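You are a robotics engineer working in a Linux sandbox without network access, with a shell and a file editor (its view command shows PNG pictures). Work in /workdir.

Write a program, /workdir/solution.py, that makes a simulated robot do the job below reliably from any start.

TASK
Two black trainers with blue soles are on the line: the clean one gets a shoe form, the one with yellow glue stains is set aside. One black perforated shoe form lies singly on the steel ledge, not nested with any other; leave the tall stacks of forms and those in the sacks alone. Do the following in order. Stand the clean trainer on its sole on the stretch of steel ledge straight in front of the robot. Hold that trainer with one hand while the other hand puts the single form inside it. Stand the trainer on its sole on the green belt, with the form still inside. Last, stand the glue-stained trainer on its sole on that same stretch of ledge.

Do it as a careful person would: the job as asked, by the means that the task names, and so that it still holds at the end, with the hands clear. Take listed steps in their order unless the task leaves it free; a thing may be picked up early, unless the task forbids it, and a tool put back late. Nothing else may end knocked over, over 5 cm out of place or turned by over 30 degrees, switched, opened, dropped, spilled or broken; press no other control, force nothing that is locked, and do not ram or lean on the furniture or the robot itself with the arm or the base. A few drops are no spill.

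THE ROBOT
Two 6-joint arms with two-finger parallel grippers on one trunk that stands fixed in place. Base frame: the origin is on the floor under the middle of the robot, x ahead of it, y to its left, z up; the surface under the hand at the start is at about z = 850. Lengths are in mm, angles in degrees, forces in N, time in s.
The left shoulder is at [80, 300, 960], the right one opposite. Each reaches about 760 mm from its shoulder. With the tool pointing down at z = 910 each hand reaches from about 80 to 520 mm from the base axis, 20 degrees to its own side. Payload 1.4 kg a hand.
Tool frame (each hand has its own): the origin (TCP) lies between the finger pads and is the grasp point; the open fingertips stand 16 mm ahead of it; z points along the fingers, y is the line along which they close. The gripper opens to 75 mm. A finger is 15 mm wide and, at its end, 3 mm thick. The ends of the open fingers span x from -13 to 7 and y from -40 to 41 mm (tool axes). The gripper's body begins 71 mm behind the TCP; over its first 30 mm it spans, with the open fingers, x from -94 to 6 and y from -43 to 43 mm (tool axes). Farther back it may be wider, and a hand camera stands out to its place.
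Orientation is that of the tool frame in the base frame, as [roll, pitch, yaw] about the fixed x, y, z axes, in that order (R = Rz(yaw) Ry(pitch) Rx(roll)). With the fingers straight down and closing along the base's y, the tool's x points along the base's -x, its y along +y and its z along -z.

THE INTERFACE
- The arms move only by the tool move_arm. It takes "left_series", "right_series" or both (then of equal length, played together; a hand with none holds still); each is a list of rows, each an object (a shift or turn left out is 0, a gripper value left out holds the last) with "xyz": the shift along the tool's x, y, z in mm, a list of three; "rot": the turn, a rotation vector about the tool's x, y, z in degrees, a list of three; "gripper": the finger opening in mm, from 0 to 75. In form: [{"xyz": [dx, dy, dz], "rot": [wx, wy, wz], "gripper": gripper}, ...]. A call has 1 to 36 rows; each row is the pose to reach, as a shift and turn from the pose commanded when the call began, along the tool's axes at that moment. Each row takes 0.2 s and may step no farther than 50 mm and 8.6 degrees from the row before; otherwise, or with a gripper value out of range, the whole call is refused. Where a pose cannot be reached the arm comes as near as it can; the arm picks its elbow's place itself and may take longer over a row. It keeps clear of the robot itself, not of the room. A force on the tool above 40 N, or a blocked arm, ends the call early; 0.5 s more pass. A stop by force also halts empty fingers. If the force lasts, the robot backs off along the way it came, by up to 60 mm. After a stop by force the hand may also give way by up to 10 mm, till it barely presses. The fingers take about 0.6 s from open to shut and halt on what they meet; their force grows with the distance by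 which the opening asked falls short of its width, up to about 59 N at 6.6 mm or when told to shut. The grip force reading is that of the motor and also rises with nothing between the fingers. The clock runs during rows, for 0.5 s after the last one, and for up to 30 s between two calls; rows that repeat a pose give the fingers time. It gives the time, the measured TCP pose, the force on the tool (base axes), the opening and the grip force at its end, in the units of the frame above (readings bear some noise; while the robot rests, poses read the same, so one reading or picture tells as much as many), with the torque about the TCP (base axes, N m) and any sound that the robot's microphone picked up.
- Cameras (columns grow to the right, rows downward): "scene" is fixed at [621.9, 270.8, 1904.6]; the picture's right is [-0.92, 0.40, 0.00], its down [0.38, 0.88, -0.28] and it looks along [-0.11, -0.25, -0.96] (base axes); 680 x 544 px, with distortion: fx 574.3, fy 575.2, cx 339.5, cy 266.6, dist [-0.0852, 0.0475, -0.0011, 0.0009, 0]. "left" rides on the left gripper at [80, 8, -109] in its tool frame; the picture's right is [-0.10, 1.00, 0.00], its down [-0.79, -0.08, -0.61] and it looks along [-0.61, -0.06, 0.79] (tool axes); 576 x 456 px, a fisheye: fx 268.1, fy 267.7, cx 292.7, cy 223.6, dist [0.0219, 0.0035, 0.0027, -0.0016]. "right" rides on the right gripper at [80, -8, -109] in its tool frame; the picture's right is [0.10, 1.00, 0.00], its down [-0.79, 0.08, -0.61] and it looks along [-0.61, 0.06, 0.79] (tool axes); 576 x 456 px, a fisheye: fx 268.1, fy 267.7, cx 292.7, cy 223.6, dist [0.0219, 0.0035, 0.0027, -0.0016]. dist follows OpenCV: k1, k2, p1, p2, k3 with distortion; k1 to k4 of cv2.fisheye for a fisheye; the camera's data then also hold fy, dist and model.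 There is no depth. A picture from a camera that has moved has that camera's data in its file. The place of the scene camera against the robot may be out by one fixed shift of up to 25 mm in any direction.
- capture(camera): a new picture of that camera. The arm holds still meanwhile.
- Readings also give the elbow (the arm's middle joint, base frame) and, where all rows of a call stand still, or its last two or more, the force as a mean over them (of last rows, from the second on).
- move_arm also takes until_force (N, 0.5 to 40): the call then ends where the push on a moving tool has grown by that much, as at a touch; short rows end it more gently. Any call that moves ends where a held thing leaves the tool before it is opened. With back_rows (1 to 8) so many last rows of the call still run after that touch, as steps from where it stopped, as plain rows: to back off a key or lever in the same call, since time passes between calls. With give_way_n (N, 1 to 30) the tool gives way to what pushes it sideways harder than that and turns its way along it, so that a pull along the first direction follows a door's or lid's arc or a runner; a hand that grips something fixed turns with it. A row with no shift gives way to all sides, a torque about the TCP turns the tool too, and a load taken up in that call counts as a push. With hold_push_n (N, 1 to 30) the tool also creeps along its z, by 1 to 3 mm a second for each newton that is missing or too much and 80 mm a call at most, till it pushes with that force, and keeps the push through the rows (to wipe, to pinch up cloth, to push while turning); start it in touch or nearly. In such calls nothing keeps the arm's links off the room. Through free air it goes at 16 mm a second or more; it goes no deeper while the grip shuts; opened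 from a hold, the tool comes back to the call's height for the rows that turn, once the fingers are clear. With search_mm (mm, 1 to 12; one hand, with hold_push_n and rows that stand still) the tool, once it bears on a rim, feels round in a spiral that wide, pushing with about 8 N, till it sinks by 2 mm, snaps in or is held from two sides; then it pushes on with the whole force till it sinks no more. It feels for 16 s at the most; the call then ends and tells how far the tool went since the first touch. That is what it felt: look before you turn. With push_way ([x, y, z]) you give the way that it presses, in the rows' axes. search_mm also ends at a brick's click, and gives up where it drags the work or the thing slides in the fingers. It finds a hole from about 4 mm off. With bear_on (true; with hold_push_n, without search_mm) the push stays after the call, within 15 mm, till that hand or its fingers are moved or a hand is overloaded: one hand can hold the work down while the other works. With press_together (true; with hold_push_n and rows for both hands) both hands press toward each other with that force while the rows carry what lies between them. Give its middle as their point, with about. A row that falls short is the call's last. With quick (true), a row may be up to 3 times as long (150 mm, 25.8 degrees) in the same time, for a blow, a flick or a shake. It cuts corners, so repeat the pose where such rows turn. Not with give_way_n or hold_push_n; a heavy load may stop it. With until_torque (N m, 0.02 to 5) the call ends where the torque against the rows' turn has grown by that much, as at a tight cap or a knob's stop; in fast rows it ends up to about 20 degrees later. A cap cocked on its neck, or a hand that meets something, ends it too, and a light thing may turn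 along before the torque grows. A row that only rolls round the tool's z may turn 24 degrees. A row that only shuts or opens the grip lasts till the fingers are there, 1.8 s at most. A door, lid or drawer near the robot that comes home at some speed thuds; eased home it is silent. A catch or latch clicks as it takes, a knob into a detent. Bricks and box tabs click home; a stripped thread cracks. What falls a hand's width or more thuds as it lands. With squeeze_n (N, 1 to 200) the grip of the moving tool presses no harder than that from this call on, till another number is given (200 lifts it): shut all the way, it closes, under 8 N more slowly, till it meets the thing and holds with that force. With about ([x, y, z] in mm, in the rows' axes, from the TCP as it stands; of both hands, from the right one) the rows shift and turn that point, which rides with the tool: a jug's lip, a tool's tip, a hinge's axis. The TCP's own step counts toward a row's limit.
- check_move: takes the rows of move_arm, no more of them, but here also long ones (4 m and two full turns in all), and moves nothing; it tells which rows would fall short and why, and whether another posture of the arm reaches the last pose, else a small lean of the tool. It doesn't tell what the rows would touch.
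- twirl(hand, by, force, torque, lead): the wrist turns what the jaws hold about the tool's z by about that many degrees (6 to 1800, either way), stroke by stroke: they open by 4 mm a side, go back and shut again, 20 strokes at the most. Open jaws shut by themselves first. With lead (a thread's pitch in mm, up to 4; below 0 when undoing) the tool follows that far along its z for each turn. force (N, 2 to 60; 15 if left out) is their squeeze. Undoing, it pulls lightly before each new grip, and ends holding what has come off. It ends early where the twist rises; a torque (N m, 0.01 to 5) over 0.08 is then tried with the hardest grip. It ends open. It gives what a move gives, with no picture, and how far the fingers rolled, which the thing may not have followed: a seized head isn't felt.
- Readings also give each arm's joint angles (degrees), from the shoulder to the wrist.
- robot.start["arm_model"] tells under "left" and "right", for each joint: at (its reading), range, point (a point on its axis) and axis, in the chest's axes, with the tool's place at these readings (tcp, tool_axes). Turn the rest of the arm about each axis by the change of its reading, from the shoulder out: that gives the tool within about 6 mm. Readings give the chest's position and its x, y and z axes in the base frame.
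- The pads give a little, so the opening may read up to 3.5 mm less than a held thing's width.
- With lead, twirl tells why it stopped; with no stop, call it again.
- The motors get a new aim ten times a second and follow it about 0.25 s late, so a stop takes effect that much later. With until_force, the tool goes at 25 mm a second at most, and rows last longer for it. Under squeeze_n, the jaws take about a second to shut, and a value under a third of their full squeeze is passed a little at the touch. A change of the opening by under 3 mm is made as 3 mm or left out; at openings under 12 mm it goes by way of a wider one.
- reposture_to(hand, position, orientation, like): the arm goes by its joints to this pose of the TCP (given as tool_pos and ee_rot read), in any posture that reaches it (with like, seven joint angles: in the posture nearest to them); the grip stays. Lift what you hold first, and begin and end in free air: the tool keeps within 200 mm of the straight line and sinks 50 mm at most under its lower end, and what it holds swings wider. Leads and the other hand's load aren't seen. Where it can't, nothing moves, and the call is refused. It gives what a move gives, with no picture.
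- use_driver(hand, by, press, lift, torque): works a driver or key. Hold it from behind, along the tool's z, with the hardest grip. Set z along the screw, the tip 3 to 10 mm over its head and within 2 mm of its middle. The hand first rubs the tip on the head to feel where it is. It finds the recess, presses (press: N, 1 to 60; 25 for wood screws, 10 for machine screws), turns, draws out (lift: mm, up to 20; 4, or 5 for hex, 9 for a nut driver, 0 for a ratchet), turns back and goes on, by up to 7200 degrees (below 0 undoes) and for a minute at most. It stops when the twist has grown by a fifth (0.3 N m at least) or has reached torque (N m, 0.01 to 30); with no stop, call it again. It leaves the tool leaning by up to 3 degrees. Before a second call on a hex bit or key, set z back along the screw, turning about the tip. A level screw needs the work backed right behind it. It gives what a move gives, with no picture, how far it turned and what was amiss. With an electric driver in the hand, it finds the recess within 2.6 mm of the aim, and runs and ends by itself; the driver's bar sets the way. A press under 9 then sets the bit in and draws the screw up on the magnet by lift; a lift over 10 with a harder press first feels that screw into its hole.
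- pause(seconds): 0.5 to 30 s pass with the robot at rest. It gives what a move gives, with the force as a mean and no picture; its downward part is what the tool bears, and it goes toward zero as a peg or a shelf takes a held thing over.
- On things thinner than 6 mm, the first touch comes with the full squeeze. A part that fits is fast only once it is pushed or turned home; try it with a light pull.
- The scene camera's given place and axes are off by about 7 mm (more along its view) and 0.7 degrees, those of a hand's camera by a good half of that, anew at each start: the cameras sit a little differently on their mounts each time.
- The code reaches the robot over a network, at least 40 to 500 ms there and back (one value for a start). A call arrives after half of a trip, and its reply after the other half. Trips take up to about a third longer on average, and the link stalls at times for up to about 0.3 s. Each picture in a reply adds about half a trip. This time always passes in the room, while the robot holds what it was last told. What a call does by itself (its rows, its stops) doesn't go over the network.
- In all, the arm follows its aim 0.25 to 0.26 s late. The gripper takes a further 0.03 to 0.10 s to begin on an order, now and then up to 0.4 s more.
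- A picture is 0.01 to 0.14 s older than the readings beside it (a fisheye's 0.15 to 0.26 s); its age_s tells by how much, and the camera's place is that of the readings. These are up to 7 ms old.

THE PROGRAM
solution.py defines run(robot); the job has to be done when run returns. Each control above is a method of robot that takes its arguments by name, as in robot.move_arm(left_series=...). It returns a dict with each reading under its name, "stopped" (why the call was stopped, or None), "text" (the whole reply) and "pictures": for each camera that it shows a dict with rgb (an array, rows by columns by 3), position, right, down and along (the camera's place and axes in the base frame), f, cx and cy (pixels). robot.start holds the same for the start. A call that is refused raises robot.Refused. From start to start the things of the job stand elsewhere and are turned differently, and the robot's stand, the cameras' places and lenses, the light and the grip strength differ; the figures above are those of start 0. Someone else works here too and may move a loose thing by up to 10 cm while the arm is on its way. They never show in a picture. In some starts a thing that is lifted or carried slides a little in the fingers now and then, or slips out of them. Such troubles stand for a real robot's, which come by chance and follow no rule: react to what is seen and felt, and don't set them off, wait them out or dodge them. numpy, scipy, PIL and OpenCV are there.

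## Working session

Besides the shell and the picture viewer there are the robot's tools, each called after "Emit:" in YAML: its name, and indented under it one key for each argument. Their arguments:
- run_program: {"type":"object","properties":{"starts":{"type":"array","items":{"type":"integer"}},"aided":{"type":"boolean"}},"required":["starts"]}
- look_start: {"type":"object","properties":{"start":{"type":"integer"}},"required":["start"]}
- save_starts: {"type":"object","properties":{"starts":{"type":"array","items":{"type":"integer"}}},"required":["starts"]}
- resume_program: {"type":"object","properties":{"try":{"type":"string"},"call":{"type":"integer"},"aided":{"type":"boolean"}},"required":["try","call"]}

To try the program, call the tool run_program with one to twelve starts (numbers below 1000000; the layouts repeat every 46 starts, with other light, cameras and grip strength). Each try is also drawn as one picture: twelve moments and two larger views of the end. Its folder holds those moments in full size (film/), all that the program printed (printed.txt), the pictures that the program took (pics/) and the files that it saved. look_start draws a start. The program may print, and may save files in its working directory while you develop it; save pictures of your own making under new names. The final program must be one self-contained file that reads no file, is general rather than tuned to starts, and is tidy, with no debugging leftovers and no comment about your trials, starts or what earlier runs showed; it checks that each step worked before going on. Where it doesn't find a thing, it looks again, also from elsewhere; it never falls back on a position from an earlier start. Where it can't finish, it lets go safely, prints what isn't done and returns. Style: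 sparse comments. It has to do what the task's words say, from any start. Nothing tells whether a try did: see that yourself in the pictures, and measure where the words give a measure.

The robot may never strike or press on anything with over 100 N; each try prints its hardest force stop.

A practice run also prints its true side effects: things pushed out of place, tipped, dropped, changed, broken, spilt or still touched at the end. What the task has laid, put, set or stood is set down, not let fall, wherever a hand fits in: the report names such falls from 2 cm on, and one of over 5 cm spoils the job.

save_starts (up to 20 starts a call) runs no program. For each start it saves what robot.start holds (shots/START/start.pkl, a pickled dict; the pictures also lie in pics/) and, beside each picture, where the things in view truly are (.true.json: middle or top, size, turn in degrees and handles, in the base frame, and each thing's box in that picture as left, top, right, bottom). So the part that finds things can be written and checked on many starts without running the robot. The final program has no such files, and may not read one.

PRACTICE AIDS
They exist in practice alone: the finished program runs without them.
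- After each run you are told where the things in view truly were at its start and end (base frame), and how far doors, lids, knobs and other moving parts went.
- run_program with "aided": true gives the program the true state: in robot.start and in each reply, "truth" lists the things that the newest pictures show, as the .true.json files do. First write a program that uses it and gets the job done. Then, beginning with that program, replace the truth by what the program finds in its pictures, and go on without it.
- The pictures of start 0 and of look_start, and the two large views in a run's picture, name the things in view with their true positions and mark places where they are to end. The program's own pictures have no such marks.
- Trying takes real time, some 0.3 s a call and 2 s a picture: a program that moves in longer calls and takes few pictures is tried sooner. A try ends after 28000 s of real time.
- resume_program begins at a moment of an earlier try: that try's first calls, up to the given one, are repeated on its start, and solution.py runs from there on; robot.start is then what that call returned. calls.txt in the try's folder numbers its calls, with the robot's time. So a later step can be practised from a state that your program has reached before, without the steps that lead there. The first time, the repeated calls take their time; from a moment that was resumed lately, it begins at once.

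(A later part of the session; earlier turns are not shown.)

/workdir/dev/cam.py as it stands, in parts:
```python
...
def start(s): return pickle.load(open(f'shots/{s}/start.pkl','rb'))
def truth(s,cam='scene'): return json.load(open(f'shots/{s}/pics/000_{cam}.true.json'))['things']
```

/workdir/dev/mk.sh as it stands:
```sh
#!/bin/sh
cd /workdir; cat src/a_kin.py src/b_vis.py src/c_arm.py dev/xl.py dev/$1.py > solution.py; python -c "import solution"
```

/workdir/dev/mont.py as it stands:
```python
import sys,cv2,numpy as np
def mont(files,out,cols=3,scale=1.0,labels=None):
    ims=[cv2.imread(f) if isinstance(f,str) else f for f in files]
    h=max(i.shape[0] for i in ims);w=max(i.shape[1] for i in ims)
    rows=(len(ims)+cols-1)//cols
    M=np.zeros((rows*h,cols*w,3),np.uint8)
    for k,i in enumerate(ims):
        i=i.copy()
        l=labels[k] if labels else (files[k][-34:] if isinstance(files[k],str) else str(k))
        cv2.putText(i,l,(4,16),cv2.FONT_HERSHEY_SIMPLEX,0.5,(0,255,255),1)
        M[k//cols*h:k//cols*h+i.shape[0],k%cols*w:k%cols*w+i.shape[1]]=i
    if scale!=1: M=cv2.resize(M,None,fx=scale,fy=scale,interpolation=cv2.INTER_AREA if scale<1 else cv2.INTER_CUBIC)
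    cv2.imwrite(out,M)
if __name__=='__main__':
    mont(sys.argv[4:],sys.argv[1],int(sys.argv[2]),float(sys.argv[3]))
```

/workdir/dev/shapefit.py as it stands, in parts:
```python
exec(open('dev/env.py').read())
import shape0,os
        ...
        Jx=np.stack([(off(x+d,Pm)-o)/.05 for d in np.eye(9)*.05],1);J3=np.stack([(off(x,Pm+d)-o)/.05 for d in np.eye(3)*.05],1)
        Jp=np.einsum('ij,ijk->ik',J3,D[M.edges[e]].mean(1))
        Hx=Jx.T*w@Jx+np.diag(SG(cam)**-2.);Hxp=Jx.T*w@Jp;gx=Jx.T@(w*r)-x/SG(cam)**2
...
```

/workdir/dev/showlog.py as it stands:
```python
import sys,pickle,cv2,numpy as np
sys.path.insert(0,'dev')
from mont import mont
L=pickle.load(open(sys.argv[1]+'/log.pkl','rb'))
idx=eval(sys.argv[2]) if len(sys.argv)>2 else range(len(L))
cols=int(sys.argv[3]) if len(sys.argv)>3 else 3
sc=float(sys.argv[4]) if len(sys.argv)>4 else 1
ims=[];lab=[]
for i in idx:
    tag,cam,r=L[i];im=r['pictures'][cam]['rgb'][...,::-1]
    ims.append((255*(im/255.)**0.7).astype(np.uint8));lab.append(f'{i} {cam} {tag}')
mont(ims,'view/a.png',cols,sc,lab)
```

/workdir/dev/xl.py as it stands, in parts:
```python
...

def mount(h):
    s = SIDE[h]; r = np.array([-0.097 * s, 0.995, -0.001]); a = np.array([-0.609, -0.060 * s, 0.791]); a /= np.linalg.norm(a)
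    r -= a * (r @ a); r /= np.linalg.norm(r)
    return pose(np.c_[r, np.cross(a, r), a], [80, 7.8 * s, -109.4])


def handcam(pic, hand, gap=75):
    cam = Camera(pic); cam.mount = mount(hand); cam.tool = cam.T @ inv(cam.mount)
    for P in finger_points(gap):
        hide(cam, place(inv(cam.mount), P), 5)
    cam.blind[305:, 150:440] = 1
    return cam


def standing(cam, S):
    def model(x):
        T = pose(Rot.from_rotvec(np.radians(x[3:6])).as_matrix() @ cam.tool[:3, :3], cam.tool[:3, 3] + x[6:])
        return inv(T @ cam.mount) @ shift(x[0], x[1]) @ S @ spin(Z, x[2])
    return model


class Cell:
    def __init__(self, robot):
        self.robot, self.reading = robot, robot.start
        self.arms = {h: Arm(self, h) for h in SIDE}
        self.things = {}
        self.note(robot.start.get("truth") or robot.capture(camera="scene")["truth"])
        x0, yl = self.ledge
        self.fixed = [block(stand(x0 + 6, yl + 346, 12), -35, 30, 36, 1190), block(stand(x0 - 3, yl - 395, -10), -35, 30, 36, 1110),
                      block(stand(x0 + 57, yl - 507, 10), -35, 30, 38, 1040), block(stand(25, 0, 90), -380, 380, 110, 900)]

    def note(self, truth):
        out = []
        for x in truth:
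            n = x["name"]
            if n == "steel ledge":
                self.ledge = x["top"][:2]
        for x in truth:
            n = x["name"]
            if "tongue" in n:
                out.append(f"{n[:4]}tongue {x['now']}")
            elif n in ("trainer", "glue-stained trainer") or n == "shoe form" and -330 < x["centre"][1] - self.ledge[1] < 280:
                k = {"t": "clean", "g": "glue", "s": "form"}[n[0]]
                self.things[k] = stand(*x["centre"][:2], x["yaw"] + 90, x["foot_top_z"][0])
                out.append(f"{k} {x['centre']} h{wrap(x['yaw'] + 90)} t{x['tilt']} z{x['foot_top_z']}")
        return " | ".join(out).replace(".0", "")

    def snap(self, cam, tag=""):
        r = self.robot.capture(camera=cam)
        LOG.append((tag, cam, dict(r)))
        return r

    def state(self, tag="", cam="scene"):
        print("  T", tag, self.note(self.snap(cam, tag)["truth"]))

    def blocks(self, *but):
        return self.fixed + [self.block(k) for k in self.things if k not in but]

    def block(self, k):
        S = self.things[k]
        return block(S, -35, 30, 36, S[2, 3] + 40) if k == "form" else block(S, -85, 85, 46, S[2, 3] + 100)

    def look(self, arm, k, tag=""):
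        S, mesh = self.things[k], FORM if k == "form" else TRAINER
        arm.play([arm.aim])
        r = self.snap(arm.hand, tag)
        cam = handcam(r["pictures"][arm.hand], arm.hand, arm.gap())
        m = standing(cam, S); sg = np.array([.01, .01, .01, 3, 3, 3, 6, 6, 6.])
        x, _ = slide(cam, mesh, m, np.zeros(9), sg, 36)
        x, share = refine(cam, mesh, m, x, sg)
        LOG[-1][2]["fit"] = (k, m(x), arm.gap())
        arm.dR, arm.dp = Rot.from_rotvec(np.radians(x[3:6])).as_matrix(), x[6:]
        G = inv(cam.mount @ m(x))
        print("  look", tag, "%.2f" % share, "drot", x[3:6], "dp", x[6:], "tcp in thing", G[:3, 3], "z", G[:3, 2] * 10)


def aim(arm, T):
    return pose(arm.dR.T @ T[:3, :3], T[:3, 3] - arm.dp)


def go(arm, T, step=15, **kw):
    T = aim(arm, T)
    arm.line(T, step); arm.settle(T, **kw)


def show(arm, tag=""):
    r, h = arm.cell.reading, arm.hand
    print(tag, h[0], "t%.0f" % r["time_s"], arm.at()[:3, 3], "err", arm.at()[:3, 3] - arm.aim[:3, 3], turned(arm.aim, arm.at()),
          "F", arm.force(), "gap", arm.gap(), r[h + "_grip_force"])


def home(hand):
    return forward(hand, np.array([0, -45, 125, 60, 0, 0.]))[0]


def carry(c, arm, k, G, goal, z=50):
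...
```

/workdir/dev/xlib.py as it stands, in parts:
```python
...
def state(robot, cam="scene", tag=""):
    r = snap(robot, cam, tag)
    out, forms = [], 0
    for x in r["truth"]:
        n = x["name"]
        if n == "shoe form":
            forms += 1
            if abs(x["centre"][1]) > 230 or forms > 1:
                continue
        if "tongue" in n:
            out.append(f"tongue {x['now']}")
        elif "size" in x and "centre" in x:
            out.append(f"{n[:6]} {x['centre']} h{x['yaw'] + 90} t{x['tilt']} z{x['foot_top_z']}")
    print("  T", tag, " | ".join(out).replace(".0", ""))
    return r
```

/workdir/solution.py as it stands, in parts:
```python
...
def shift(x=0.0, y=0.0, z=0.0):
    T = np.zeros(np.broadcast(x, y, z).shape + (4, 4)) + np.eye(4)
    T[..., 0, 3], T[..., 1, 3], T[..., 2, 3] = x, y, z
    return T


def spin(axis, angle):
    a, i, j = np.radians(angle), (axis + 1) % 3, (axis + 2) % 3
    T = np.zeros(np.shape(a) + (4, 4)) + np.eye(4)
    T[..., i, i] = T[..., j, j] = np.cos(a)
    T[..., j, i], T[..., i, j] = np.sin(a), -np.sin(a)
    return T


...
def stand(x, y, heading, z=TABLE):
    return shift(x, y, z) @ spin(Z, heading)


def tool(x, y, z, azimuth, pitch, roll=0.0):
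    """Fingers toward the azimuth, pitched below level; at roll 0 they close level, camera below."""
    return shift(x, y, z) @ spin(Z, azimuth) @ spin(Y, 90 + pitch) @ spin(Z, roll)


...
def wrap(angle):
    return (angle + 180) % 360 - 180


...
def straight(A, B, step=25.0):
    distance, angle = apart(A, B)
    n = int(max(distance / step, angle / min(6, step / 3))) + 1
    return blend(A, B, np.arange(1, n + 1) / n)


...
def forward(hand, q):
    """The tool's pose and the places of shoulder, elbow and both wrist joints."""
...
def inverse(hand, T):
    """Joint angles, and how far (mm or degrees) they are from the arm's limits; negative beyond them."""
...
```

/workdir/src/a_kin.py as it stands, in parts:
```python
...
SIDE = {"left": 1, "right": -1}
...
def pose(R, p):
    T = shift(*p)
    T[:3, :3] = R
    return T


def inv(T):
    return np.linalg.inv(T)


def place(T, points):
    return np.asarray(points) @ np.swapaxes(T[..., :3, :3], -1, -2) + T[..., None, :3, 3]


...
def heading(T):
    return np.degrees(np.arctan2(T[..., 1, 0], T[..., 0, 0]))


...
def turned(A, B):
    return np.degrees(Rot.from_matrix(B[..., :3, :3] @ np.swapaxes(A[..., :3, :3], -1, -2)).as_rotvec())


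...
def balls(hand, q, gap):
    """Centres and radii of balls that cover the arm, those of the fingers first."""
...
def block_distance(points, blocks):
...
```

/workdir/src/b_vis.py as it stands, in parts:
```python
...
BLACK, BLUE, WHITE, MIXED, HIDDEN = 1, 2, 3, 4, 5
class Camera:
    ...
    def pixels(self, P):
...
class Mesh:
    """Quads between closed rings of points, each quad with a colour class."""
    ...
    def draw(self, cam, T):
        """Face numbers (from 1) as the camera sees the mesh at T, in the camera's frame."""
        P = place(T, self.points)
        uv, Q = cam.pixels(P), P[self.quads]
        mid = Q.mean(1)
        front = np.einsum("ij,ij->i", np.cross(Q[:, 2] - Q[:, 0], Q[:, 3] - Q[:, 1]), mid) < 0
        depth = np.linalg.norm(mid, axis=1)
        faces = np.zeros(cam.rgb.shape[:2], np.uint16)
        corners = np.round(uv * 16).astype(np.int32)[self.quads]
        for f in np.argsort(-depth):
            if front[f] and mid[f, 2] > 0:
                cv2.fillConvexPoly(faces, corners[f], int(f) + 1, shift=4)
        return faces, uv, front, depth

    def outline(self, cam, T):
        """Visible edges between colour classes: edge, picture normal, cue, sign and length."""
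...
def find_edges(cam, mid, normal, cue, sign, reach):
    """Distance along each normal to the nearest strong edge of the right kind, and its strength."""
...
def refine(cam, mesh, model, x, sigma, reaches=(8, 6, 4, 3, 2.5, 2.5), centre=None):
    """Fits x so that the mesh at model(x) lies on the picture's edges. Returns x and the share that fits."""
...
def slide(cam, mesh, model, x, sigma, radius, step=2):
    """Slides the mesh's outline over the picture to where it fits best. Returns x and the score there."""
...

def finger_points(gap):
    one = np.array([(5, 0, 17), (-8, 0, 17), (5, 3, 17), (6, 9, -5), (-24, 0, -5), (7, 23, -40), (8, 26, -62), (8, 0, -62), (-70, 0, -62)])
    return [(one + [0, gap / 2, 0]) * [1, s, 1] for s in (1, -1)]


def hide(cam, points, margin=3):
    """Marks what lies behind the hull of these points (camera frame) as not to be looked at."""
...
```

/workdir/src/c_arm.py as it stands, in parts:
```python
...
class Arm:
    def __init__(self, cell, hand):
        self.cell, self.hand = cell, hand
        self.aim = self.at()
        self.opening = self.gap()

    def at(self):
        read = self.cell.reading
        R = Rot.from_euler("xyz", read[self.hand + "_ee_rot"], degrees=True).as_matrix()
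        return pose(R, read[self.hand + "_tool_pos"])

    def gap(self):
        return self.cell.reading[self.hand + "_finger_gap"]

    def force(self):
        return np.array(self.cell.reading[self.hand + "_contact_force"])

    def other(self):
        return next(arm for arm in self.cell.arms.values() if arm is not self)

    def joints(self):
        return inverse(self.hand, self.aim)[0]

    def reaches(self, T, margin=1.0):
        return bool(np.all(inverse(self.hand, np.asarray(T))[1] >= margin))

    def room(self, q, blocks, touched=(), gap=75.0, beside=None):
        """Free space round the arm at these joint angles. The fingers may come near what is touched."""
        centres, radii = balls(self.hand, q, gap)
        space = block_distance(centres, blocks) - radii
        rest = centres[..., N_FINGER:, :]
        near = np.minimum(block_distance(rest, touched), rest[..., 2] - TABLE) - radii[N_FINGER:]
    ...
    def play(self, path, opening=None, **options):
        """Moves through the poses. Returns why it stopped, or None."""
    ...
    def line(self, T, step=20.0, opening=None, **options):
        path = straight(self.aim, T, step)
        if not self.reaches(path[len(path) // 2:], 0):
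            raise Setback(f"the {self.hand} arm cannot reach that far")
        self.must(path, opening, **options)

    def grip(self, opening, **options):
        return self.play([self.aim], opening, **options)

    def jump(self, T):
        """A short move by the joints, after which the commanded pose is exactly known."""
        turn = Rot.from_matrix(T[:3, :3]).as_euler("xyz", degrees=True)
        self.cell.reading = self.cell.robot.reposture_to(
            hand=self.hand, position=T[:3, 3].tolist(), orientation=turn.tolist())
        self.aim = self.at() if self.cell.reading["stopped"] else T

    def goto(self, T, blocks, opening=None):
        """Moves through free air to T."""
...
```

Emit:
run_program:
  starts: [19]
  aided: true

```text
start 19: the program ran to its end; ended at 83 s after 68 calls; force stops 0; side effects: none; picture: runs/012_start19/film.png
truly, at the start (base frame, mm): trainer middle [694.0, 129.0, 903.0], turned 154.0 degrees; steel ledge top [430.0, 0.0, 850.0], turned -90.0 degrees; shoe form middle [472.0, 100.0, 869.0], turned -116.0 degrees; green belt top [840.0, 150.0, 848.0], turned -90.0 degrees; glue-stained trainer middle [704.0, -124.0, 903.0], turned -84.0 degrees; shoe form middle [427.0, -395.0, 869.0], turned -100.0 degrees; shoe form middle [427.0, -395.0, 877.0], turned -100.0 degrees; shoe form middle [427.0, -395.0, 884.0], turned -100.0 degrees; shoe form middle [427.0, -395.0, 892.0], turned -100.0 degrees; shoe form middle [427.0, -395.0, 899.0], turned -100.0 degrees; shoe form middle [427.0, -395.0, 906.0], turned -100.0 degrees; shoe form middle [427.0, -395.0, 914.0], turned -100.0 degrees; shoe form middle [427.0, -395.0, 921.0], turned -100.0 degrees; shoe form middle [436.0, 346.0,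 884.0], turned -78.0 degrees; shoe form middle [436.0, 346.0, 892.0], turned -78.0 degrees; shoe form middle [436.0, 346.0, 877.0], turned -78.0 degrees
truly, at the end (base frame, mm): trainer middle [694.0, 129.0, 903.0], turned 154.0 degrees; steel ledge top [430.0, 0.0, 850.0], turned -90.0 degrees; shoe form middle [472.0, 100.0, 869.0], turned -116.0 degrees; green belt top [840.0, 150.0, 848.0], turned -90.0 degrees; glue-stained trainer middle [443.0, -55.0, 905.0], turned 158.0 degrees; shoe form middle [435.0, 346.0, 1033.0], turned -77.0 degrees; shoe form middle [435.0, 346.0, 1040.0], turned -77.0 degrees; shoe form middle [435.0, 346.0, 1025.0], turned -77.0 degrees; shoe form middle [435.0, 346.0, 1047.0], turned -77.0 degrees; shoe form middle [435.0, 346.0, 1018.0], turned -77.0 degrees; shoe form middle [435.0, 346.0, 1055.0], turned -77.0 degrees; shoe form middle [435.0, 346.0, 1010.0], turned -77.0 degrees; shoe form middle [435.0, 346.0, 1062.0], turned -77.0 degrees; shoe form middle [435.0, 346.0, 1003.0], turned -77.0 degrees; shoe form middle [435.0, 346.0, 1070.0], turned -77.0 degrees; shoe form middle [435.0, 346.0, 995.0], turned -77.0 degrees
truly, parts that move: shoe tongue turns from -62 (shut) to 60 (open) degrees: -21.4 at the start, -21.4 to -18.4 on the way, -18.7 at the end; lacing dial turns from 0 (shut) to 180 (open) degrees: 0 at the start, 0 to 0 on the way, 0 at the end; lacing dial turns from 0 (shut) to 180 (open) degrees: 0 at the start, 0 to 0 on the way, 0 at the end; lacing dial turns from 0 (shut) to 180 (open) degrees: 0 at the start, 0 to 0 on the way, 0 at the end; lacing dial turns from 0 (shut) to 180 (open) degrees: 0 at the start, 0 to 0 on the way, 0 at the end; lacing dial's pull-up release slides from 0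 (shut) to 3 (open) mm: -0 at the start, -0 to -0 on the way, -0 at the end
985.9] err [ 2.2  0.5 -9.1] [-1.1  0.7  0.6] F [ 3.   1.8 -0.1] gap 15.1 57.4
  T carried clean [694, 129, 903] h-116 t0 z[848, 959] | form [472, 100, 869] h-26 t0 z[850, 889] | glue [491, -95, 922] h-49 t14 z[838, 1006] | shoetongue -19.1
down r t52 [438.6  -8.5 970.6] err [ 5.9  2.9 38.6] [-0.6 -5.3 -0.6] F [-3.4  1.2  8.5] gap 15.1 56.8
  T set clean [694, 129, 903] h-116 t0 z[848, 959] | form [472, 100, 869] h-26 t0 z[850, 889] | glue [493, -87, 905] h-41 t0 z[850, 961] | shoetongue -19.1
  T clear clean [694, 129, 903] h-116 t0 z[848, 959] | form [472, 100, 869] h-26 t0 z[850, 889] | glue [493, -87, 905] h-41 t0 z[850, 961] | shoetongue -19.1
  look rim pre 0.63 drot [-2.3  2.5  1. ] dp [ -6.   -6.6 -10.8] tcp in thing [-108.3   -5.8  125. ] z [-0.1  7.9 -6.2]
rim at r t63 [415.9  -8.7 943.5] err [-6.9  6.9  3.1] [1.2 0.3 1.5] F [-4.3 -0.1 -1.5] gap 44.5 1.5
  T  clean [694, 129, 903] h-116 t0 z[848, 959] | form [472, 100, 869] h-26 t0 z[850, 889] | glue [494, -88, 906] h-43 t0 z[849, 962] | shoetongue -18.9
  look rim at 0.59 drot [-3.1  6.2  4.2] dp [ -0.5  -4.9 -16.1] tcp in thing [-107.7    0.8   78.3] z [-1.3  7.9 -6. ]
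shut r t66 [419.4  -8.4 947.6] err [-3.4  7.2  7.2] [ 0.9 -1.1  1.5] F [-3.2  0.6  2.2] gap 27.0 56.4
  T  clean [694, 129, 903] h-116 t0 z[848, 959] | form [472, 100, 869] h-26 t0 z[850, 889] | glue [504, -92, 907] h-44 t2 z[848, 967] | shoetongue -18.8
lifted r t67 [435.7 -20.  990.4] err [ 9.2 -7.9 -5.6] [-2.3 -2.1 -1.2] F [ 0.2 -0.9 -2. ] gap 21.1 56.6
  T lifted clean [694, 129, 903] h-116 t0 z[848, 959] | form [472, 100, 869] h-26 t0 z[850, 889] | glue [512, -96, 924] h-43 t15 z[836, 1011] | shoetongue -18.6
carried r t72 [475.2  27.1 994.4] err [-0.9 -1.7 -1.6] [-0.4  1.1  0.7] F [-4.5 -8.5 -3.5] gap 20.5 57.2
  T carried clean [694, 129, 903] h-116 t0 z[848, 959] | form [472, 100, 869] h-26 t0 z[850, 889] | glue [439, -73, 925] h-115 t16 z[837, 1013] | shoetongue -18.6
down r t74 [475.6  36.4 978.3] err [-0.5  7.6 45.3] [-1.2 -3.7  3. ] F [ 3.6  9.3 13. ] gap 22.4 57.1
  T set clean [694, 129, 903] h-116 t0 z[848, 959] | form [472, 100, 869] h-26 t0 z[850, 889] | glue [439, -64, 915] h-112 t9 z[840, 989] | shoetongue -18.4
  T clear clean [694, 129, 903] h-116 t0 z[848, 959] | form [472, 100, 869] h-26 t0 z[850, 889] | glue [443, -55, 905] h-112 t0 z[850, 961] | shoetongue -18.7
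  T  clean [694, 129, 903] h-116 t0 z[848, 959] | form [472, 100, 869] h-26 t0 z[850, 889] | glue [443, -55, 905] h-112 t0 z[850, 961]
real s 111
```

```bash
cd /workdir; sed -E 's/clean \[[^|]*\| form [^|]*\| //' runs/012_start19/printed.txt | head -18; python dev/showlog.py runs/012_start19 "[i for i in range(len(L)) if L[i][1]!='scene']" 4 0.8
```

```text
  T  glue [704, -124, 903] h6 t0 z[848, 959]
  look side pre 0.88 drot [1.  2.4 1.6] dp [-8.1 -7.5 -8.4] tcp in thing [-65.7 -44.9 116.8] z [ 6.8  0.4 -7.3]
side at r t24 [ 661.  -159.   917.8] err [-1.  -0.9  3.3] [ 0.2 -0.1  0.4] F [-7.9 -2.9 -1.2] gap 35.9 0.1
shut r t25 [ 662.4 -159.2  918.9] err [ 0.4 -1.1  4.4] [ 0.2 -0.4  0.1] F [0.1 0.  0.5] gap 5.2 57.0
lifted r t26 [ 656.1 -162.1  947.5] err [ -8.5  -2.9 -14.5] [-1.6  2.9  0.2] F [-14.7  -3.6  -5.3] gap 5.2 56.9
  T lifted glue [695, -125, 928] h6 t6 z[859, 997] | shoetongue -20.9
carried r t29 [ 527.4 -122.   953.6] err [-7.  -1.3 -8.4] [0.1 2.8 0.8] F [-6.6 -4.5 -4.6] gap 5.2 56.9
  T carried glue [585, -131, 934] h-41 t5 z[867, 1002] | shoetongue -21
down r t31 [ 532.6 -120.8  919.7] err [-1.8 -0.1 10.7] [-1.2 -0.3  0.4] F [4.1 5.4 5.8] gap 4.9 56.7
  T clear glue [591, -128, 905] h-42 t1 z[847, 963] | shoetongue -20.8
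(array([ 32.2,  21.9, 113.2, -19.4, -12.8,   6.1]), np.float64(61.768627461766485))
  look rim pre 0.45 drot [-2.   4.8  2.9] dp [ -1.2  -6.3 -14.5] tcp in thing [-98.3  11.  114.1] z [ 4.   7.5 -5.2]
rim at r t44 [526.7 -39.  947.2] err [1.5 0.2 7.3] [ 0.1 -0.4  0.1] F [ 0.5 -0.3  2.4] gap 40.0 0.2
  T  glue [591, -128, 905] h-42 t1 z[847, 963] | shoetongue -20.8
  look rim at 0.51 drot [-0.  -0.   1.2] dp [ -2.   -7.  -17.4] tcp in thing [-103.7   16.3   82.5] z [ 4.9  8.  -3.3]
shut r t46 [531.1 -48.3 963.4] err [ 5.9 -9.1 23.5] [-2.7 -4.  -2.4] F [-5.7  1.6  6.9] gap 21.3 56.6
  T  glue [592, -137, 911] h-45 t7 z[842, 980] | shoetongue -19.7
lifted r t47 [541.6 -53.9 992.2] err [  9.1 -17.6  -2.8] [-4.6 -2.  -2.6] F [ 0.3 -1.8 -2.7] gap 15.9 56.5
```

View /workdir/view/a.png

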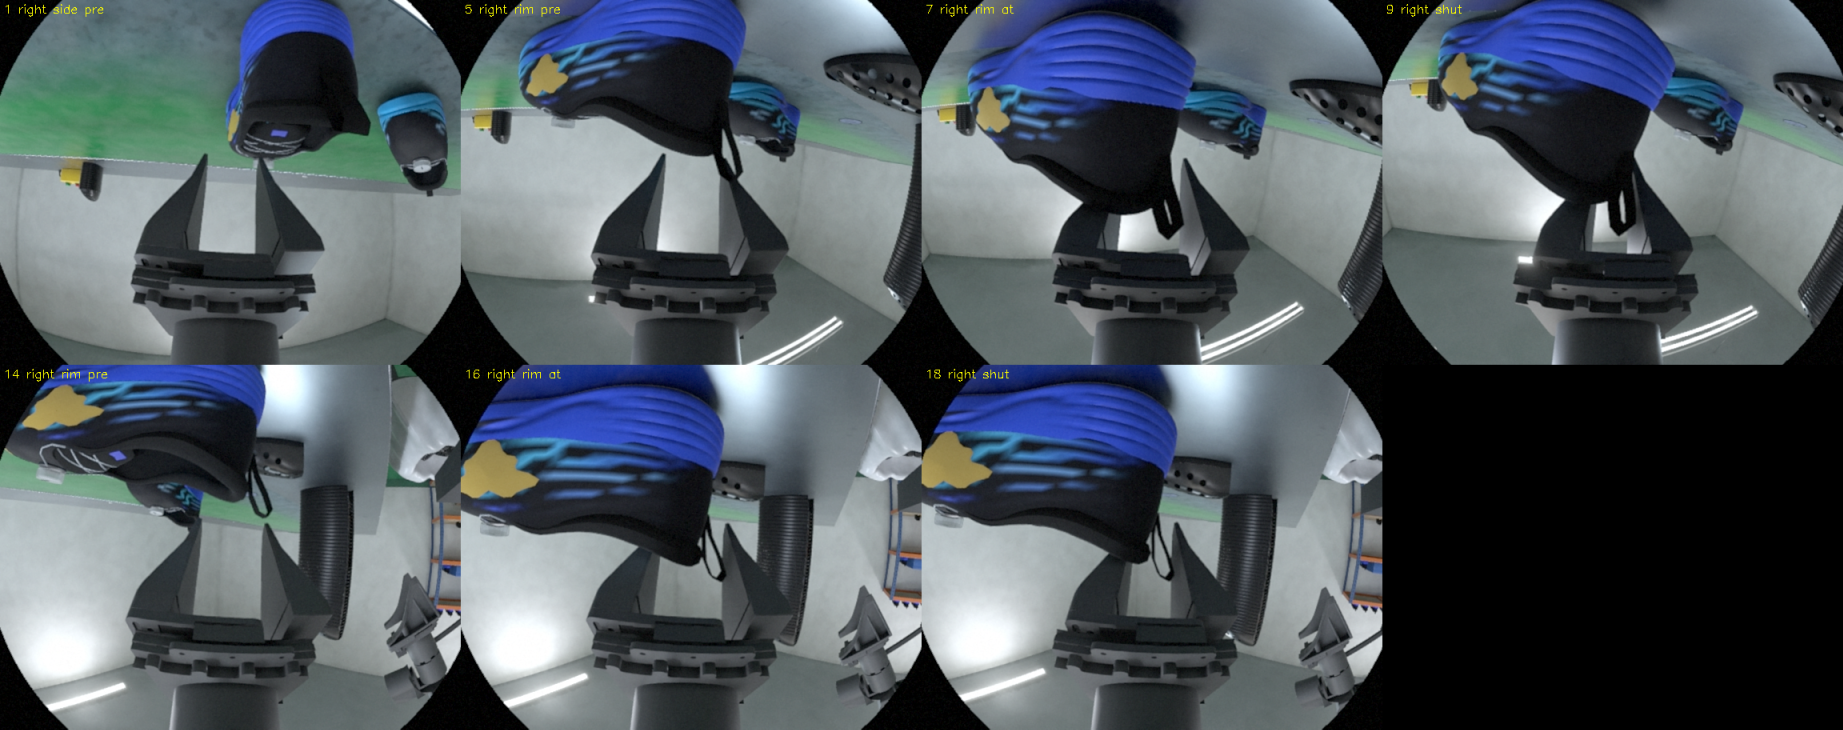

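```bash
cd /workdir
cat > dev/env.py <<'E'
import sys,pickle,json,glob,os
sys.path.insert(0,'/workdir/dev')
exec(''.join(open(f).read() for f in sorted(glob.glob('/workdir/src/*.py'))))
from mont import mont
from cam import start,truth
np.set_printoptions(precision=1,suppress=True,linewidth=170)
def overlay(cam,items,s=2,crop=None,g=0.6):
    im=cv2.resize((255*(cam.rgb[...,::-1]/255.)**g).astype(np.uint8),None,fx=s,fy=s,interpolation=cv2.INTER_CUBIC)
    pts=[]
    for mesh,T in items:
        e,n,cue,sg,l=mesh.outline(cam,T);uv=(cam.pixels(place(T,mesh.points))+0.5)*s-0.5;pts.append(uv)
        for (a,b),c in zip(mesh.edges[e],cue): cv2.line(im,tuple(np.int32(uv[a]*16)),tuple(np.int32(uv[b]*16)),{1:(0,0,255),2:(0,255,255),3:(255,0,255)}[c],1,cv2.LINE_AA,4)
    if crop:
        uv=np.concatenate(pts);c=(np.clip(uv.min(0),0,2000)+np.minimum(uv.max(0),im.shape[1::-1]))/2;im=cv2.getRectSubPix(im,crop,tuple(map(float,c)))
    return im
def rp(r,h): return pose(Rot.from_euler("xyz", r[h + "_ee_rot"], degrees=True).as_matrix(), r[h + "_tool_pos"])
STARTS=[s for s in range(60) if os.path.exists(f'/workdir/shots/{s}/start.pkl')]
E
cat > dev/fingfit.py <<'E'
exec(open('dev/env.py').read())
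def fmesh(tab,gap):
    z=np.linspace(tab[0,0],tab[0,-1],19);x0,x1,t,y0=(np.interp(-z,-tab[0],r) for r in tab[1:]);g=gap/2+y0
    one=np.stack([np.c_[x1,g,z],np.c_[x1,g+t,z],np.c_[x0,g+t*.6,z],np.c_[x0,g,z]],1)
    one=np.r_[[one[0]*0+one[0].mean(0)],one]
    lab=np.full((19,4),BLACK);lab[-1]=MIXED
    return Mesh([(one,lab),(one[:,::-1]*[1,-1,1],lab)])
tab0=np.array([[16,12,-5,-22,-40,-50],[-8,-11,-24,-37,-51,-59],[3,5,6,6,7,7],[2.5,4,9,15,23,25],[0,0,0,0,0,0]],float)
small=lambda v:pose(Rot.from_rotvec(np.radians(v[:3])).as_matrix(),v[3:])
V=[];G={'left':[],'right':[]}
for s in STARTS:
    st=start(s)
    for h in SIDE:
        cam=Camera(st['pictures'][h]);M=inv(rp(st,h))@cam.T;G[h].append(M);V.append([cam,M,75])
for h in G:
    g=np.array(G[h]);print(h,g[:,:3,3].mean(0),g[:,:3,3].std(0),turned(g[0],g).std(0))
SG=np.array([.4,.4,.4,3,3,3.]);p0=tab0.ravel();p=p0.copy();sig=np.repeat([1e-3,1e-3,3,3,1.],6);sig[12:14]=1
M=fmesh(tab0,75)
for v in V:
    m=lambda x,M0=v[1]:inv(M0@small(x))
    x,_=slide(v[0],M,m,np.zeros(6),SG,18);x,sh=refine(v[0],M,m,x,SG);v+=[m,x,sh]
print(np.array([v[5]*100 for v in V]).astype(int))
for it in range(8):
    M=fmesh(p.reshape(5,6),75);D=np.stack([(fmesh((p+d).reshape(5,6),75).points-M.points)/.01 for d in np.eye(len(p))*.01],-1)
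    H=np.diag(sig**-2.);g=-(p-p0)/sig**2;reach=4 if it<4 else 3
    for v in V:
        cam,_,_,m,x,_=v;x,sh=refine(cam,M,m,x,SG,(6,reach));v[4:]=x,sh
        if sh<.45:continue
        e,n,cue,sign,l=M.outline(cam,m(x));Pm=M.points[M.edges[e]].mean(1)
        off=lambda xx,Q:np.einsum('ij,ij->i',cam.pixels(place(m(xx),Q)),n)
        r,st=find_edges(cam,cam.pixels(place(m(x),Pm)),n,cue,sign,reach);o=off(x,Pm)
        w=np.minimum(l,12)/12*st/(1+(r/(.3*reach))**2)
        Jx=np.stack([(off(x+d,Pm)-o)/.05 for d in np.eye(6)*.05],1);J3=np.stack([(off(x,Pm+d)-o)/.05 for d in np.eye(3)*.05],1)
        Jp=np.einsum('ij,ijk->ik',J3,D[M.edges[e]].mean(1))
        Hx=Jx.T*w@Jx+np.diag(SG**-2.);Hxp=Jx.T*w@Jp;gx=Jx.T@(w*r)-x/SG**2
        H+=Jp.T*w@Jp-Hxp.T@np.linalg.solve(Hx,Hxp);g+=Jp.T@(w*r)-Hxp.T@np.linalg.solve(Hx,gx)
    p=p+np.linalg.solve(H,g)
print(np.array([v[5]*100 for v in V]).astype(int));print(p.reshape(5,6))
Xs=np.array([v[4] for v in V if v[5]>.6]);print(len(Xs),Xs.mean(0),Xs.std(0));i=STARTS.index(19)*2;print(V[i][4:],V[i+1][4:])
mont([overlay(V[i][0],[(M,V[i][3](V[i][4]))],2,(760,330)) for i in (0,11,22,33,44,55)],'view/a.png',2,1)
E
timeout 500 python dev/fingfit.py
```

```text
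left [  80.     7.9 -109.6] [1.1 1.1 0.3] [0.1 0.  0.1]
right [  80.2   -7.9 -109.3] [0.6 0.4 0.5] [0.1 0.  0.1]
[77 69 57 77 43 68 59 69 82 60 57 77 44 71 44 77 70 78 56 73 56 78 60 50 82 77 70 65 66 52 71 67 78 65 76 71 78 71 56 81 59 71 80 62 69 75 61 79 71 72 61 62 69 63 61 65
 76 68 50 79 62 69 70 69 60 64 55 71 70 78 55 69 58 64 62 77 48 71 62 77 63 76 50 76 63 81 68 57 54 72 79 71 62 70 53 70 58 63 80 63 61 76 60 83 58 78 64 69 56 75 60 78
 37 80 80 68 76 42]
[93 88 81 96 77 86 79 86 95 73 73 95 77 85 52 95 85 96 75 93 79 94 75 95 95 95 90 79 90 71 88 82 95 83 96 91 95 86 77 95 79 91 94 76 85 92 75 95 88 87 80 85 80 73 82 69
 96 91 71 95 80 87 84 88 82 76 91 89 88 91 78 92 79 80 81 95 80 90 79 95 80 93 74 93 82 95 88 79 69 89 94 88 80 86 76 90 77 80 93 76 78 93 79 95 79 95 84 84 76 94 79 95
 47 96 95 90 90 49]
[[ 16.   12.   -5.  -22.  -40.  -50. ]
 [ -8.  -11.  -24.  -37.  -51.  -59. ]
 [  4.9   7.6   3.4   7.3   6.7   7.1]
 [ -0.7   1.5   7.4   8.8  16.8  20.9]
 [  0.7   0.3   0.4   0.9   1.4   0.9]]
115 [-0.   0.   0.   0.1  0.3  0.3] [0.1 0.1 0.2 2.5 2.4 4.3]
[array([-0. , -0.1,  0. , -2.5, -0.3, -6.7]), np.float64(0.7727970823010804)] [array([ 0.1,  0.1,  0.1,  1.2, -0.3, -4.8]), np.float64(0.9521511382568922)]
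```

View /workdir/view/a.png

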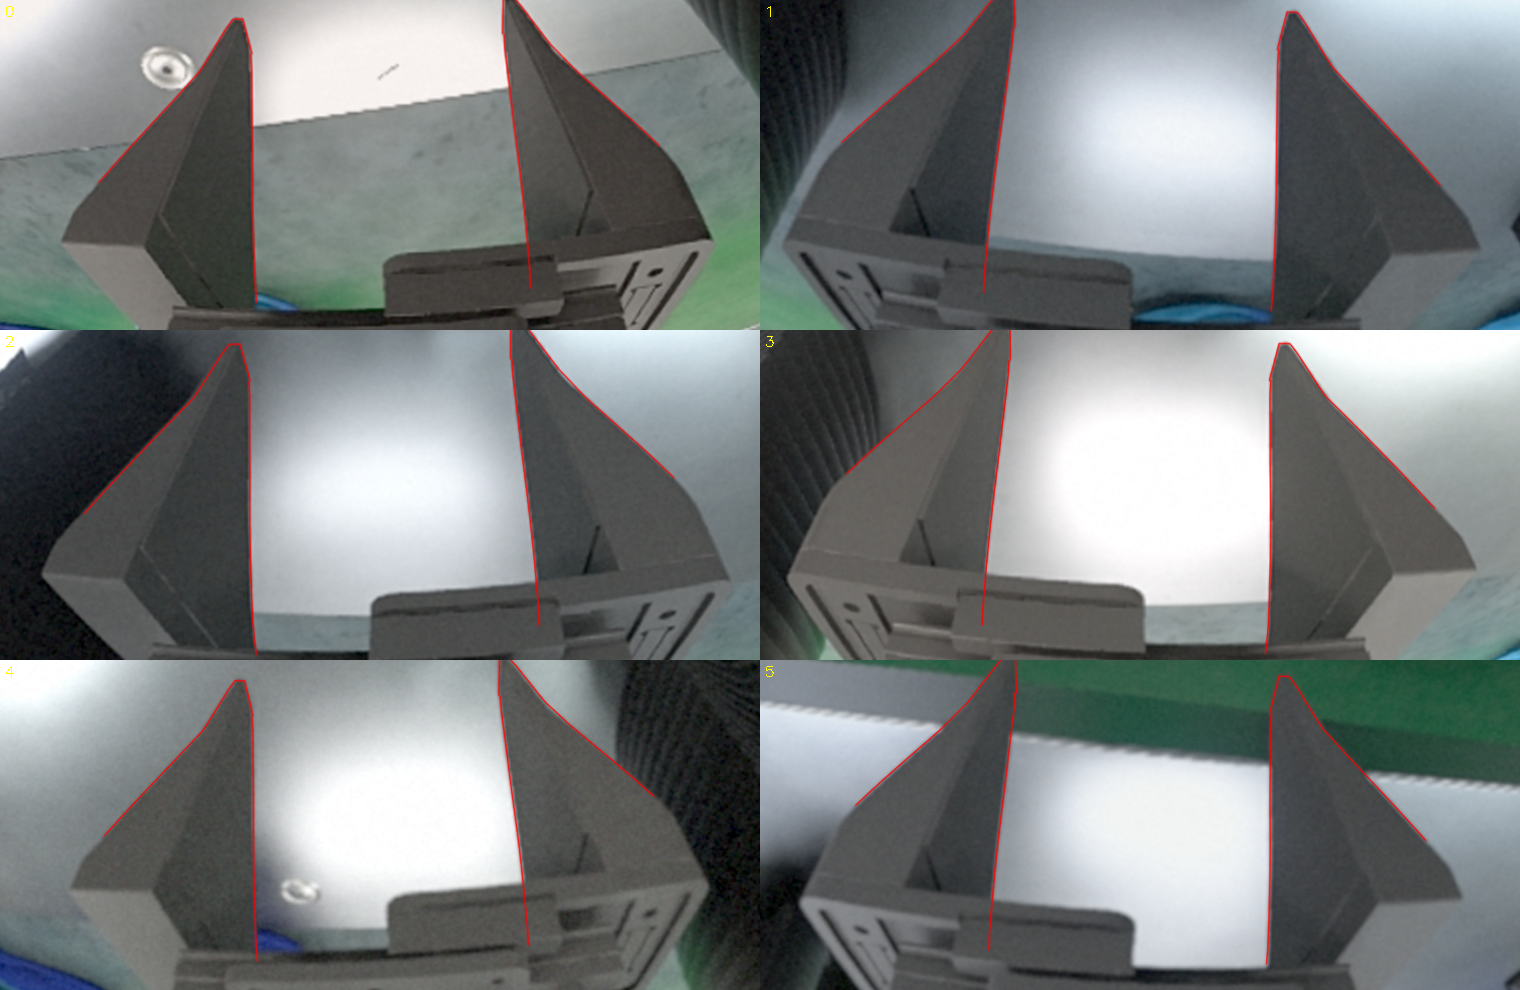

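```bash
cd /workdir; python - <<'E'
s=open('src/b_vis.py').read()
s=s.replace('''def finger_points(gap):''','''def finger_mesh():
    z = np.linspace(16, -50, 19)
    back, front, thick, inner = (np.interp(-z, [-16, -12, 5, 22, 40, 50], row) for row in (
        [-8, -11, -24, -37, -51, -59], [4.9, 7.6, 3.4, 7.3, 6.7, 7.1], [-0.7, 1.5, 7.4, 8.8, 16.8, 20.9],
        [38.2, 37.8, 37.9, 38.4, 38.9, 38.4]))
    rings = np.stack([np.c_[front, inner, z], np.c_[front, inner + thick, z],
                      np.c_[back, inner + 0.6 * thick, z], np.c_[back, inner, z]], 1)
    rings = np.r_[[0 * rings[0] + rings[0].mean(0)], rings]
    label = np.full((19, 4), BLACK)
    label[-1] = MIXED
    return Mesh([(rings, label), (rings[:, ::-1] * [1, -1, 1], label)])


def nudge(v):
    return pose(Rot.from_rotvec(np.radians(v[:3])).as_matrix(), v[3:])


def finger_points(gap):''')
s+='OPEN_FINGERS = finger_mesh()\n'
open('src/b_vis.py','w').write(s)
s=open('src/c_arm.py').read()
s=s.replace('''        self.opening = self.gap()

''','''        self.opening = self.gap()
        side = SIDE[hand]
        right, along = np.array([-0.097 * side, 0.995, -0.001]), np.array([-0.609, -0.060 * side, 0.791])
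        axes = Rot.from_matrix(np.c_[right, np.cross(along, right), along]).as_matrix()
        self.mount = self.given_mount = pose(axes, [80, 7.9 * side, -109.4])
        self.mount_share = 0.0

    def calibrate(self, picture):
        """Finds where the hand's camera really sits from how it sees the open fingers."""
        cam, sigma = Camera(picture), np.array([0.4, 0.4, 0.4, 3, 3, 4])
        model = lambda x: inv(self.given_mount @ nudge(x))
        x, _ = slide(cam, OPEN_FINGERS, model, np.zeros(6), sigma, 18)
        x, share = refine(cam, OPEN_FINGERS, model, x, sigma)
        if share > max(self.mount_share, 0.6):
            self.mount, self.mount_share = self.given_mount @ nudge(x), share

    def camera(self, picture):
        """The picture with the tool's pose, and with the hand itself masked."""
        cam = Camera(picture)
        cam.mount, cam.tool = self.mount, cam.T @ inv(self.given_mount)
        cam.T = cam.tool @ cam.mount
        for points in finger_points(self.gap()):
            hide(cam, place(inv(self.mount), points), 4)
        cam.blind[305:, 150:440] = 1
        return cam

''')
open('src/c_arm.py','w').write(s)
s=open('dev/xl.py').read()
a=s.index("def mount(h)");b=s.index("def standing")
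s=s[:a]+s[b:]
s=s.replace('cam = handcam(r["pictures"][arm.hand], arm.hand, arm.gap())','cam = arm.camera(r["pictures"][arm.hand])')
s=s.replace("        self.things = {}\n","""        self.things = {}; self.said = {}
        for h, a in self.arms.items():
            if h in robot.start["pictures"]:
                a.calibrate(robot.start["pictures"][h])
            if a.mount_share < .75 and a.gap() > 74:
                a.calibrate(robot.capture(camera=h)["pictures"][h])
            print(h, a.mount_share, (inv(a.given_mount) @ a.mount)[:3, 3])
""")
s=s.replace("""                out.append(f"{k} {x['centre']} h{wrap(x['yaw'] + 90)} t{x['tilt']} z{x['foot_top_z']}")""","""                line = f"{k} {x['centre']} h{wrap(x['yaw'] + 90)} t{x['tilt']} z{x['foot_top_z']}"
                if self.said.get(k) != line:
                    out.append(line)
                self.said[k] = line""")
s=s.replace('''out.append(f"{n[:4]}tongue {x['now']}")''','''out.append(f"tongue {x['now']}")''')
open('dev/xl.py','w').write(s)
E
cat > dev/x6.py <<'E'


def experiment(c):
    L, R = c.arms["left"], c.arms["right"]
    for a in (L, R):
        q = a.joints(); a.jump(forward(a.hand, q + [0, -12, 8, 0, 0, 0])[0])
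        a.goto(home(a.hand), c.blocks())
    c.state()
    if c.things["glue"][0, 3] > 780:
        for gx, gz, pitch, sq, press in ((80, 56, 22, 20, 12), (70, 62, 25, 10, 25), (95, 40, 30, 30, 0), (85, 50, 30, 59, 10)):
            S = c.things["glue"]; G = tool(gx, 0, gz, 180, pitch)
            print("TRY", gx, gz, inverse("right", S @ G))
            pre = shift(z=15) @ S @ G @ shift(z=-75)
            R.goto(pre, c.blocks(), 75); c.look(R, "glue", "toe pre")
            go(R, shift(z=10) @ S @ G @ shift(z=-30)); c.look(R, "glue", "toe near")
            R.line(shift(z=-press) @ aim(R, S @ G), 10); show(R, "toe at"); c.state(); c.look(R, "glue", "toe at")
            R.grip(0, squeeze_n=sq); R.grip(0); show(R, "shut"); c.state()
            d = -50 * R.aim[:3, 2] * [1, 1, 0]
            print(R.play(straight(R.aim, shift(*d) @ R.aim, 10))); show(R, "pulled"); c.state("pulled")
            R.grip(75, squeeze_n=200); R.line(shift(z=30) @ R.aim @ shift(z=-50)); c.state()
        return
    S = c.things["glue"]; G = tool(-55, -37, 62, 0, 45)
    R.goto(shift(z=60) @ S @ G, c.blocks(), 36); c.look(R, "glue", "side pre")
    go(R, S @ G, 10); show(R, "side at"); R.grip(0); show(R, "shut")
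    carry(c, R, "glue", G, stand(440, -70, 25), 50)
    R.line(R.at()); R.grip(30); R.line(shift(z=60) @ R.aim); c.state("clear")
    S = c.things["glue"]; G = tool(-134, 0, 100, 0, 20)
    R.goto(S @ G @ shift(z=-70), c.blocks(), 44); c.look(R, "glue", "tab pre")
    go(R, S @ G @ shift(z=-30), 10); c.look(R, "glue", "tab near")
    go(R, S @ G, 10); show(R, "tab at"); c.state(); c.look(R, "glue", "tab at")
    R.grip(0); show(R, "shut"); c.state(); c.snap("right", "shut")
    F = c.things["form"]; H = tool(-42, 0, 0, 0, 65) @ shift(z=-16)
    L.goto(shift(z=45) @ F @ H, c.blocks(), 75); c.look(L, "form", "f over")
    go(L, shift(z=10) @ F @ H); c.look(L, "form", "f near")
    go(L, shift(z=1) @ F @ H, axes=(1, 1, 0)); L.line(shift(z=-8) @ L.aim); show(L, "down"); c.look(L, "form", "f down")
    L.grip(0, squeeze_n=25); L.grip(0); show(L, "shut"); c.state()
    L.line(shift(z=40) @ L.aim); show(L, "lift"); c.state("lift", "left")
    L.line(shift(z=110) @ F @ H); c.state("lift")
E
dev/mk.sh x6; timeout 100 python - <<'E'
from solution import *
S=stand(440,-70,25);G=tool(-134, 0, 100, 0, 20)
print(inverse('right',S@G),inverse('right',S@G@shift(z=-70)))
H = tool(-42, 0, 0, 0, 65) @ shift(z=-16)
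for p,x,z in ((45,-70,130),(40,-60,80),(25,-50,70)):
    T=S@shift(x,0,z)@spin(Y,p)@shift(33,0,-4)@H;print(inverse('left',T))
print(inverse('left',shift(z=110)@stand(472,100,-26)@H))
print(inverse('right',stand(805,-302,159)@tool(80,0,56,180,22)))
E
```

```text
(array([ 41.1, -33.3, 162.1, -18.1, -15.1,   5.6]), np.float64(12.883625207975854)) (array([ 50.6, -60.4, 162.2,  10.3, -23.9,   9.3]), np.float64(12.849956065478523))
(array([-41.9,  64.4,  13.8, 109.9, -18.3, -65.5]), np.float64(-71.10781885957374))
(array([-42.3,  68.1,  13.8, 104.1, -13.8, -66.6]), np.float64(-49.9973842841182))
(array([-45.9,  66.8,  13.8,  99.5,   0. , -70.9]), np.float64(-33.082305293097306))
(array([-25.9,  16.4,  87.9,  50.7,  -0.1,   0.1]), np.float64(37.31971316803971))
(array([  8. ,  55.4,  64.6,  -5.2, -26.7,  11.7]), np.float64(49.85419269971902))
```

```bash
cd /workdir; timeout 100 python - <<'E'
exec(open('dev/env.py').read())
H = tool(-40, 0, 0, 0, 55) @ shift(z=-16);G=tool(-134, 0, 100, 0, 20)
print(inverse('right',stand(472,100,-26)@H),inverse('right',shift(z=45)@stand(472,100,-26)@H))
for S in (stand(420,-120,-40),stand(420,-60,-40),stand(440,-130,-25),stand(420,-120,-70)):
    qh,m=inverse('left',S@G);print('hold',qh,m);B,r=balls('left',qh,14)
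    for p,x,z in ((45,-70,130),(40,-60,80),(25,-50,70)):
        T=S@shift(x,0,z)@spin(Y,p)@shift(33,0,-4)@H;q,m=inverse('right',T);A,s=balls('right',q,62)
        D=np.linalg.norm(A[:,None]-B,axis=-1)-s[:,None]-r;print('  ',q,m.round(),D.min().round(),np.unravel_index(D.argmin(),D.shape))
E
```

```text
(array([ 55. ,  75.1,  13.8,  84.9, -34.5,  79. ]), np.float64(-20.631162387770132)) (array([ 55. ,  70.6,  13.8,  89.4, -34.5,  79. ]), np.float64(-33.90878486385918))
hold [-58.5  -1.6 141.7 -29.2  17.4  -6.5] 33.25094393879908
   [27.  31.4 62.5 90.   9.2 66.7] -2.0 51.0 (np.int64(13), np.int64(11))
   [27.7 29.3 75.9 76.6  4.6 67.7] 11.0 15.0 (np.int64(13), np.int64(11))
   [33.  24.8 83.3 68.9 -9.6 72.7] 19.0 -16.0 (np.int64(13), np.int64(3))
hold [-50.9 -13.4 151.8 -28.1  10.2  -3.8] 23.19270484330545
   [34.1 40.8 47.2 94.7  9.6 73.9] -7.0 51.0 (np.int64(13), np.int64(11))
   [34.8 37.3 63.3 80.6  4.8 74.8] 7.0 15.0 (np.int64(13), np.int64(11))
   [39.8 33.9 69.5 74.8 -9.8 79.7] 13.0 -16.0 (np.int64(13), np.int64(3))
hold [-67.5   9.5 128.  -21.2  39.4 -17.4] 46.969517543302715
   [24.5 36.3 54.8 95.4  7.6 49. ] -7.0 51.0 (np.int64(13), np.int64(10))
   [25.  32.7 70.8 79.7  3.8 49.9] 8.0 15.0 (np.int64(13), np.int64(10))
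   [29.4 24.2 84.3 65.7 -8.1 54. ] 22.0 -16.0 (np.int64(13), np.int64(7))
hold [-31.2   3.7 135.  -23.7 -36.1  15.4] 39.966317157441296
   [27.  30.1 64.6 84.1  9.9 97.2] 4.0 51.0 (np.int64(13), np.int64(11))
   [27.8 29.6 75.5 74.2  5.  97.8] 14.0 15.0 (np.int64(13), np.int64(11))
   [ 33.1  32.4  72.   78.   -9.7 103.3] 10.0 -16.0 (np.int64(13), np.int64(7))
```

```bash
cd /workdir; cat > dev/t_pick.py <<'E'
exec(open('dev/env.py').read()+open('dev/xl.py').read().replace("print(h, a.m","(h, a.m"))
H = tool(-42, 0, 0, 0, 63) @ shift(z=-16);G=tool(-134, 0, 100, 0, 10)
Arm.calibrate=lambda s,p:setattr(s,'mount_share',1)
for s in STARTS[:45]:
    class Fake: start=dict(start(s),truth=truth(s))
    try:c=Cell(Fake)
    except Exception: continue
    if 'form' not in c.things: continue
    F=c.things['form'];best=None
    for ins,hol in (('left','right'),('right','left')):
        I,Ho=c.arms[ins],c.arms[hol]
        q,m=inverse(ins,shift(z=np.array([0,100]))@F@H)
        if m.min()<8 or I.room(q,c.fixed,[c.block('form')]).min()<10: continue
        for y,h in product(range(-200,220,30),(25,40,55)):
            S=stand(c.ledge[0]-10,y,h*SIDE[ins])
            if block_distance(place(F,[(-30,0,0),(30,0,0),(-100,0,0)]),[block(S,-85,85,46,950)]).min()<80: continue
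            if block_distance(place(S,[(-85,0,0),(85,0,0)]),c.fixed).min()<90: continue
            Ts=np.array([S@shift(x,0,z)@spin(Y,p)@shift(33,0,-4)@H for p,x,z in ((42,-70,130),(40,-60,80),(25,-50,70))])
            q,m=inverse(ins,Ts);qh,mh=inverse(hol,S@G)
            sc=min(m.min(),mh,I.room(q,c.fixed).min())
            for k,a in product(('clean','glue'),SIDE):
                P=tool(-55,-37,62,0,45);Ts=np.array([shift(z=60)@c.things[k]@P,shift(z=60)@S@P]);q,m=inverse(a,Ts)
                t=min(sc,m.min(),c.arms[a].room(np.linspace(*q,10),c.fixed).min()-10)
                if best is None or t>best[0]: best=(round(t,1),ins,y,h*SIDE[ins],k,a)
    if best and best[0]>0: print(s,best,c.ledge,F[:2,3],heading(F))
E
timeout 200 python dev/t_pick.py
```

```text
(no output)
```

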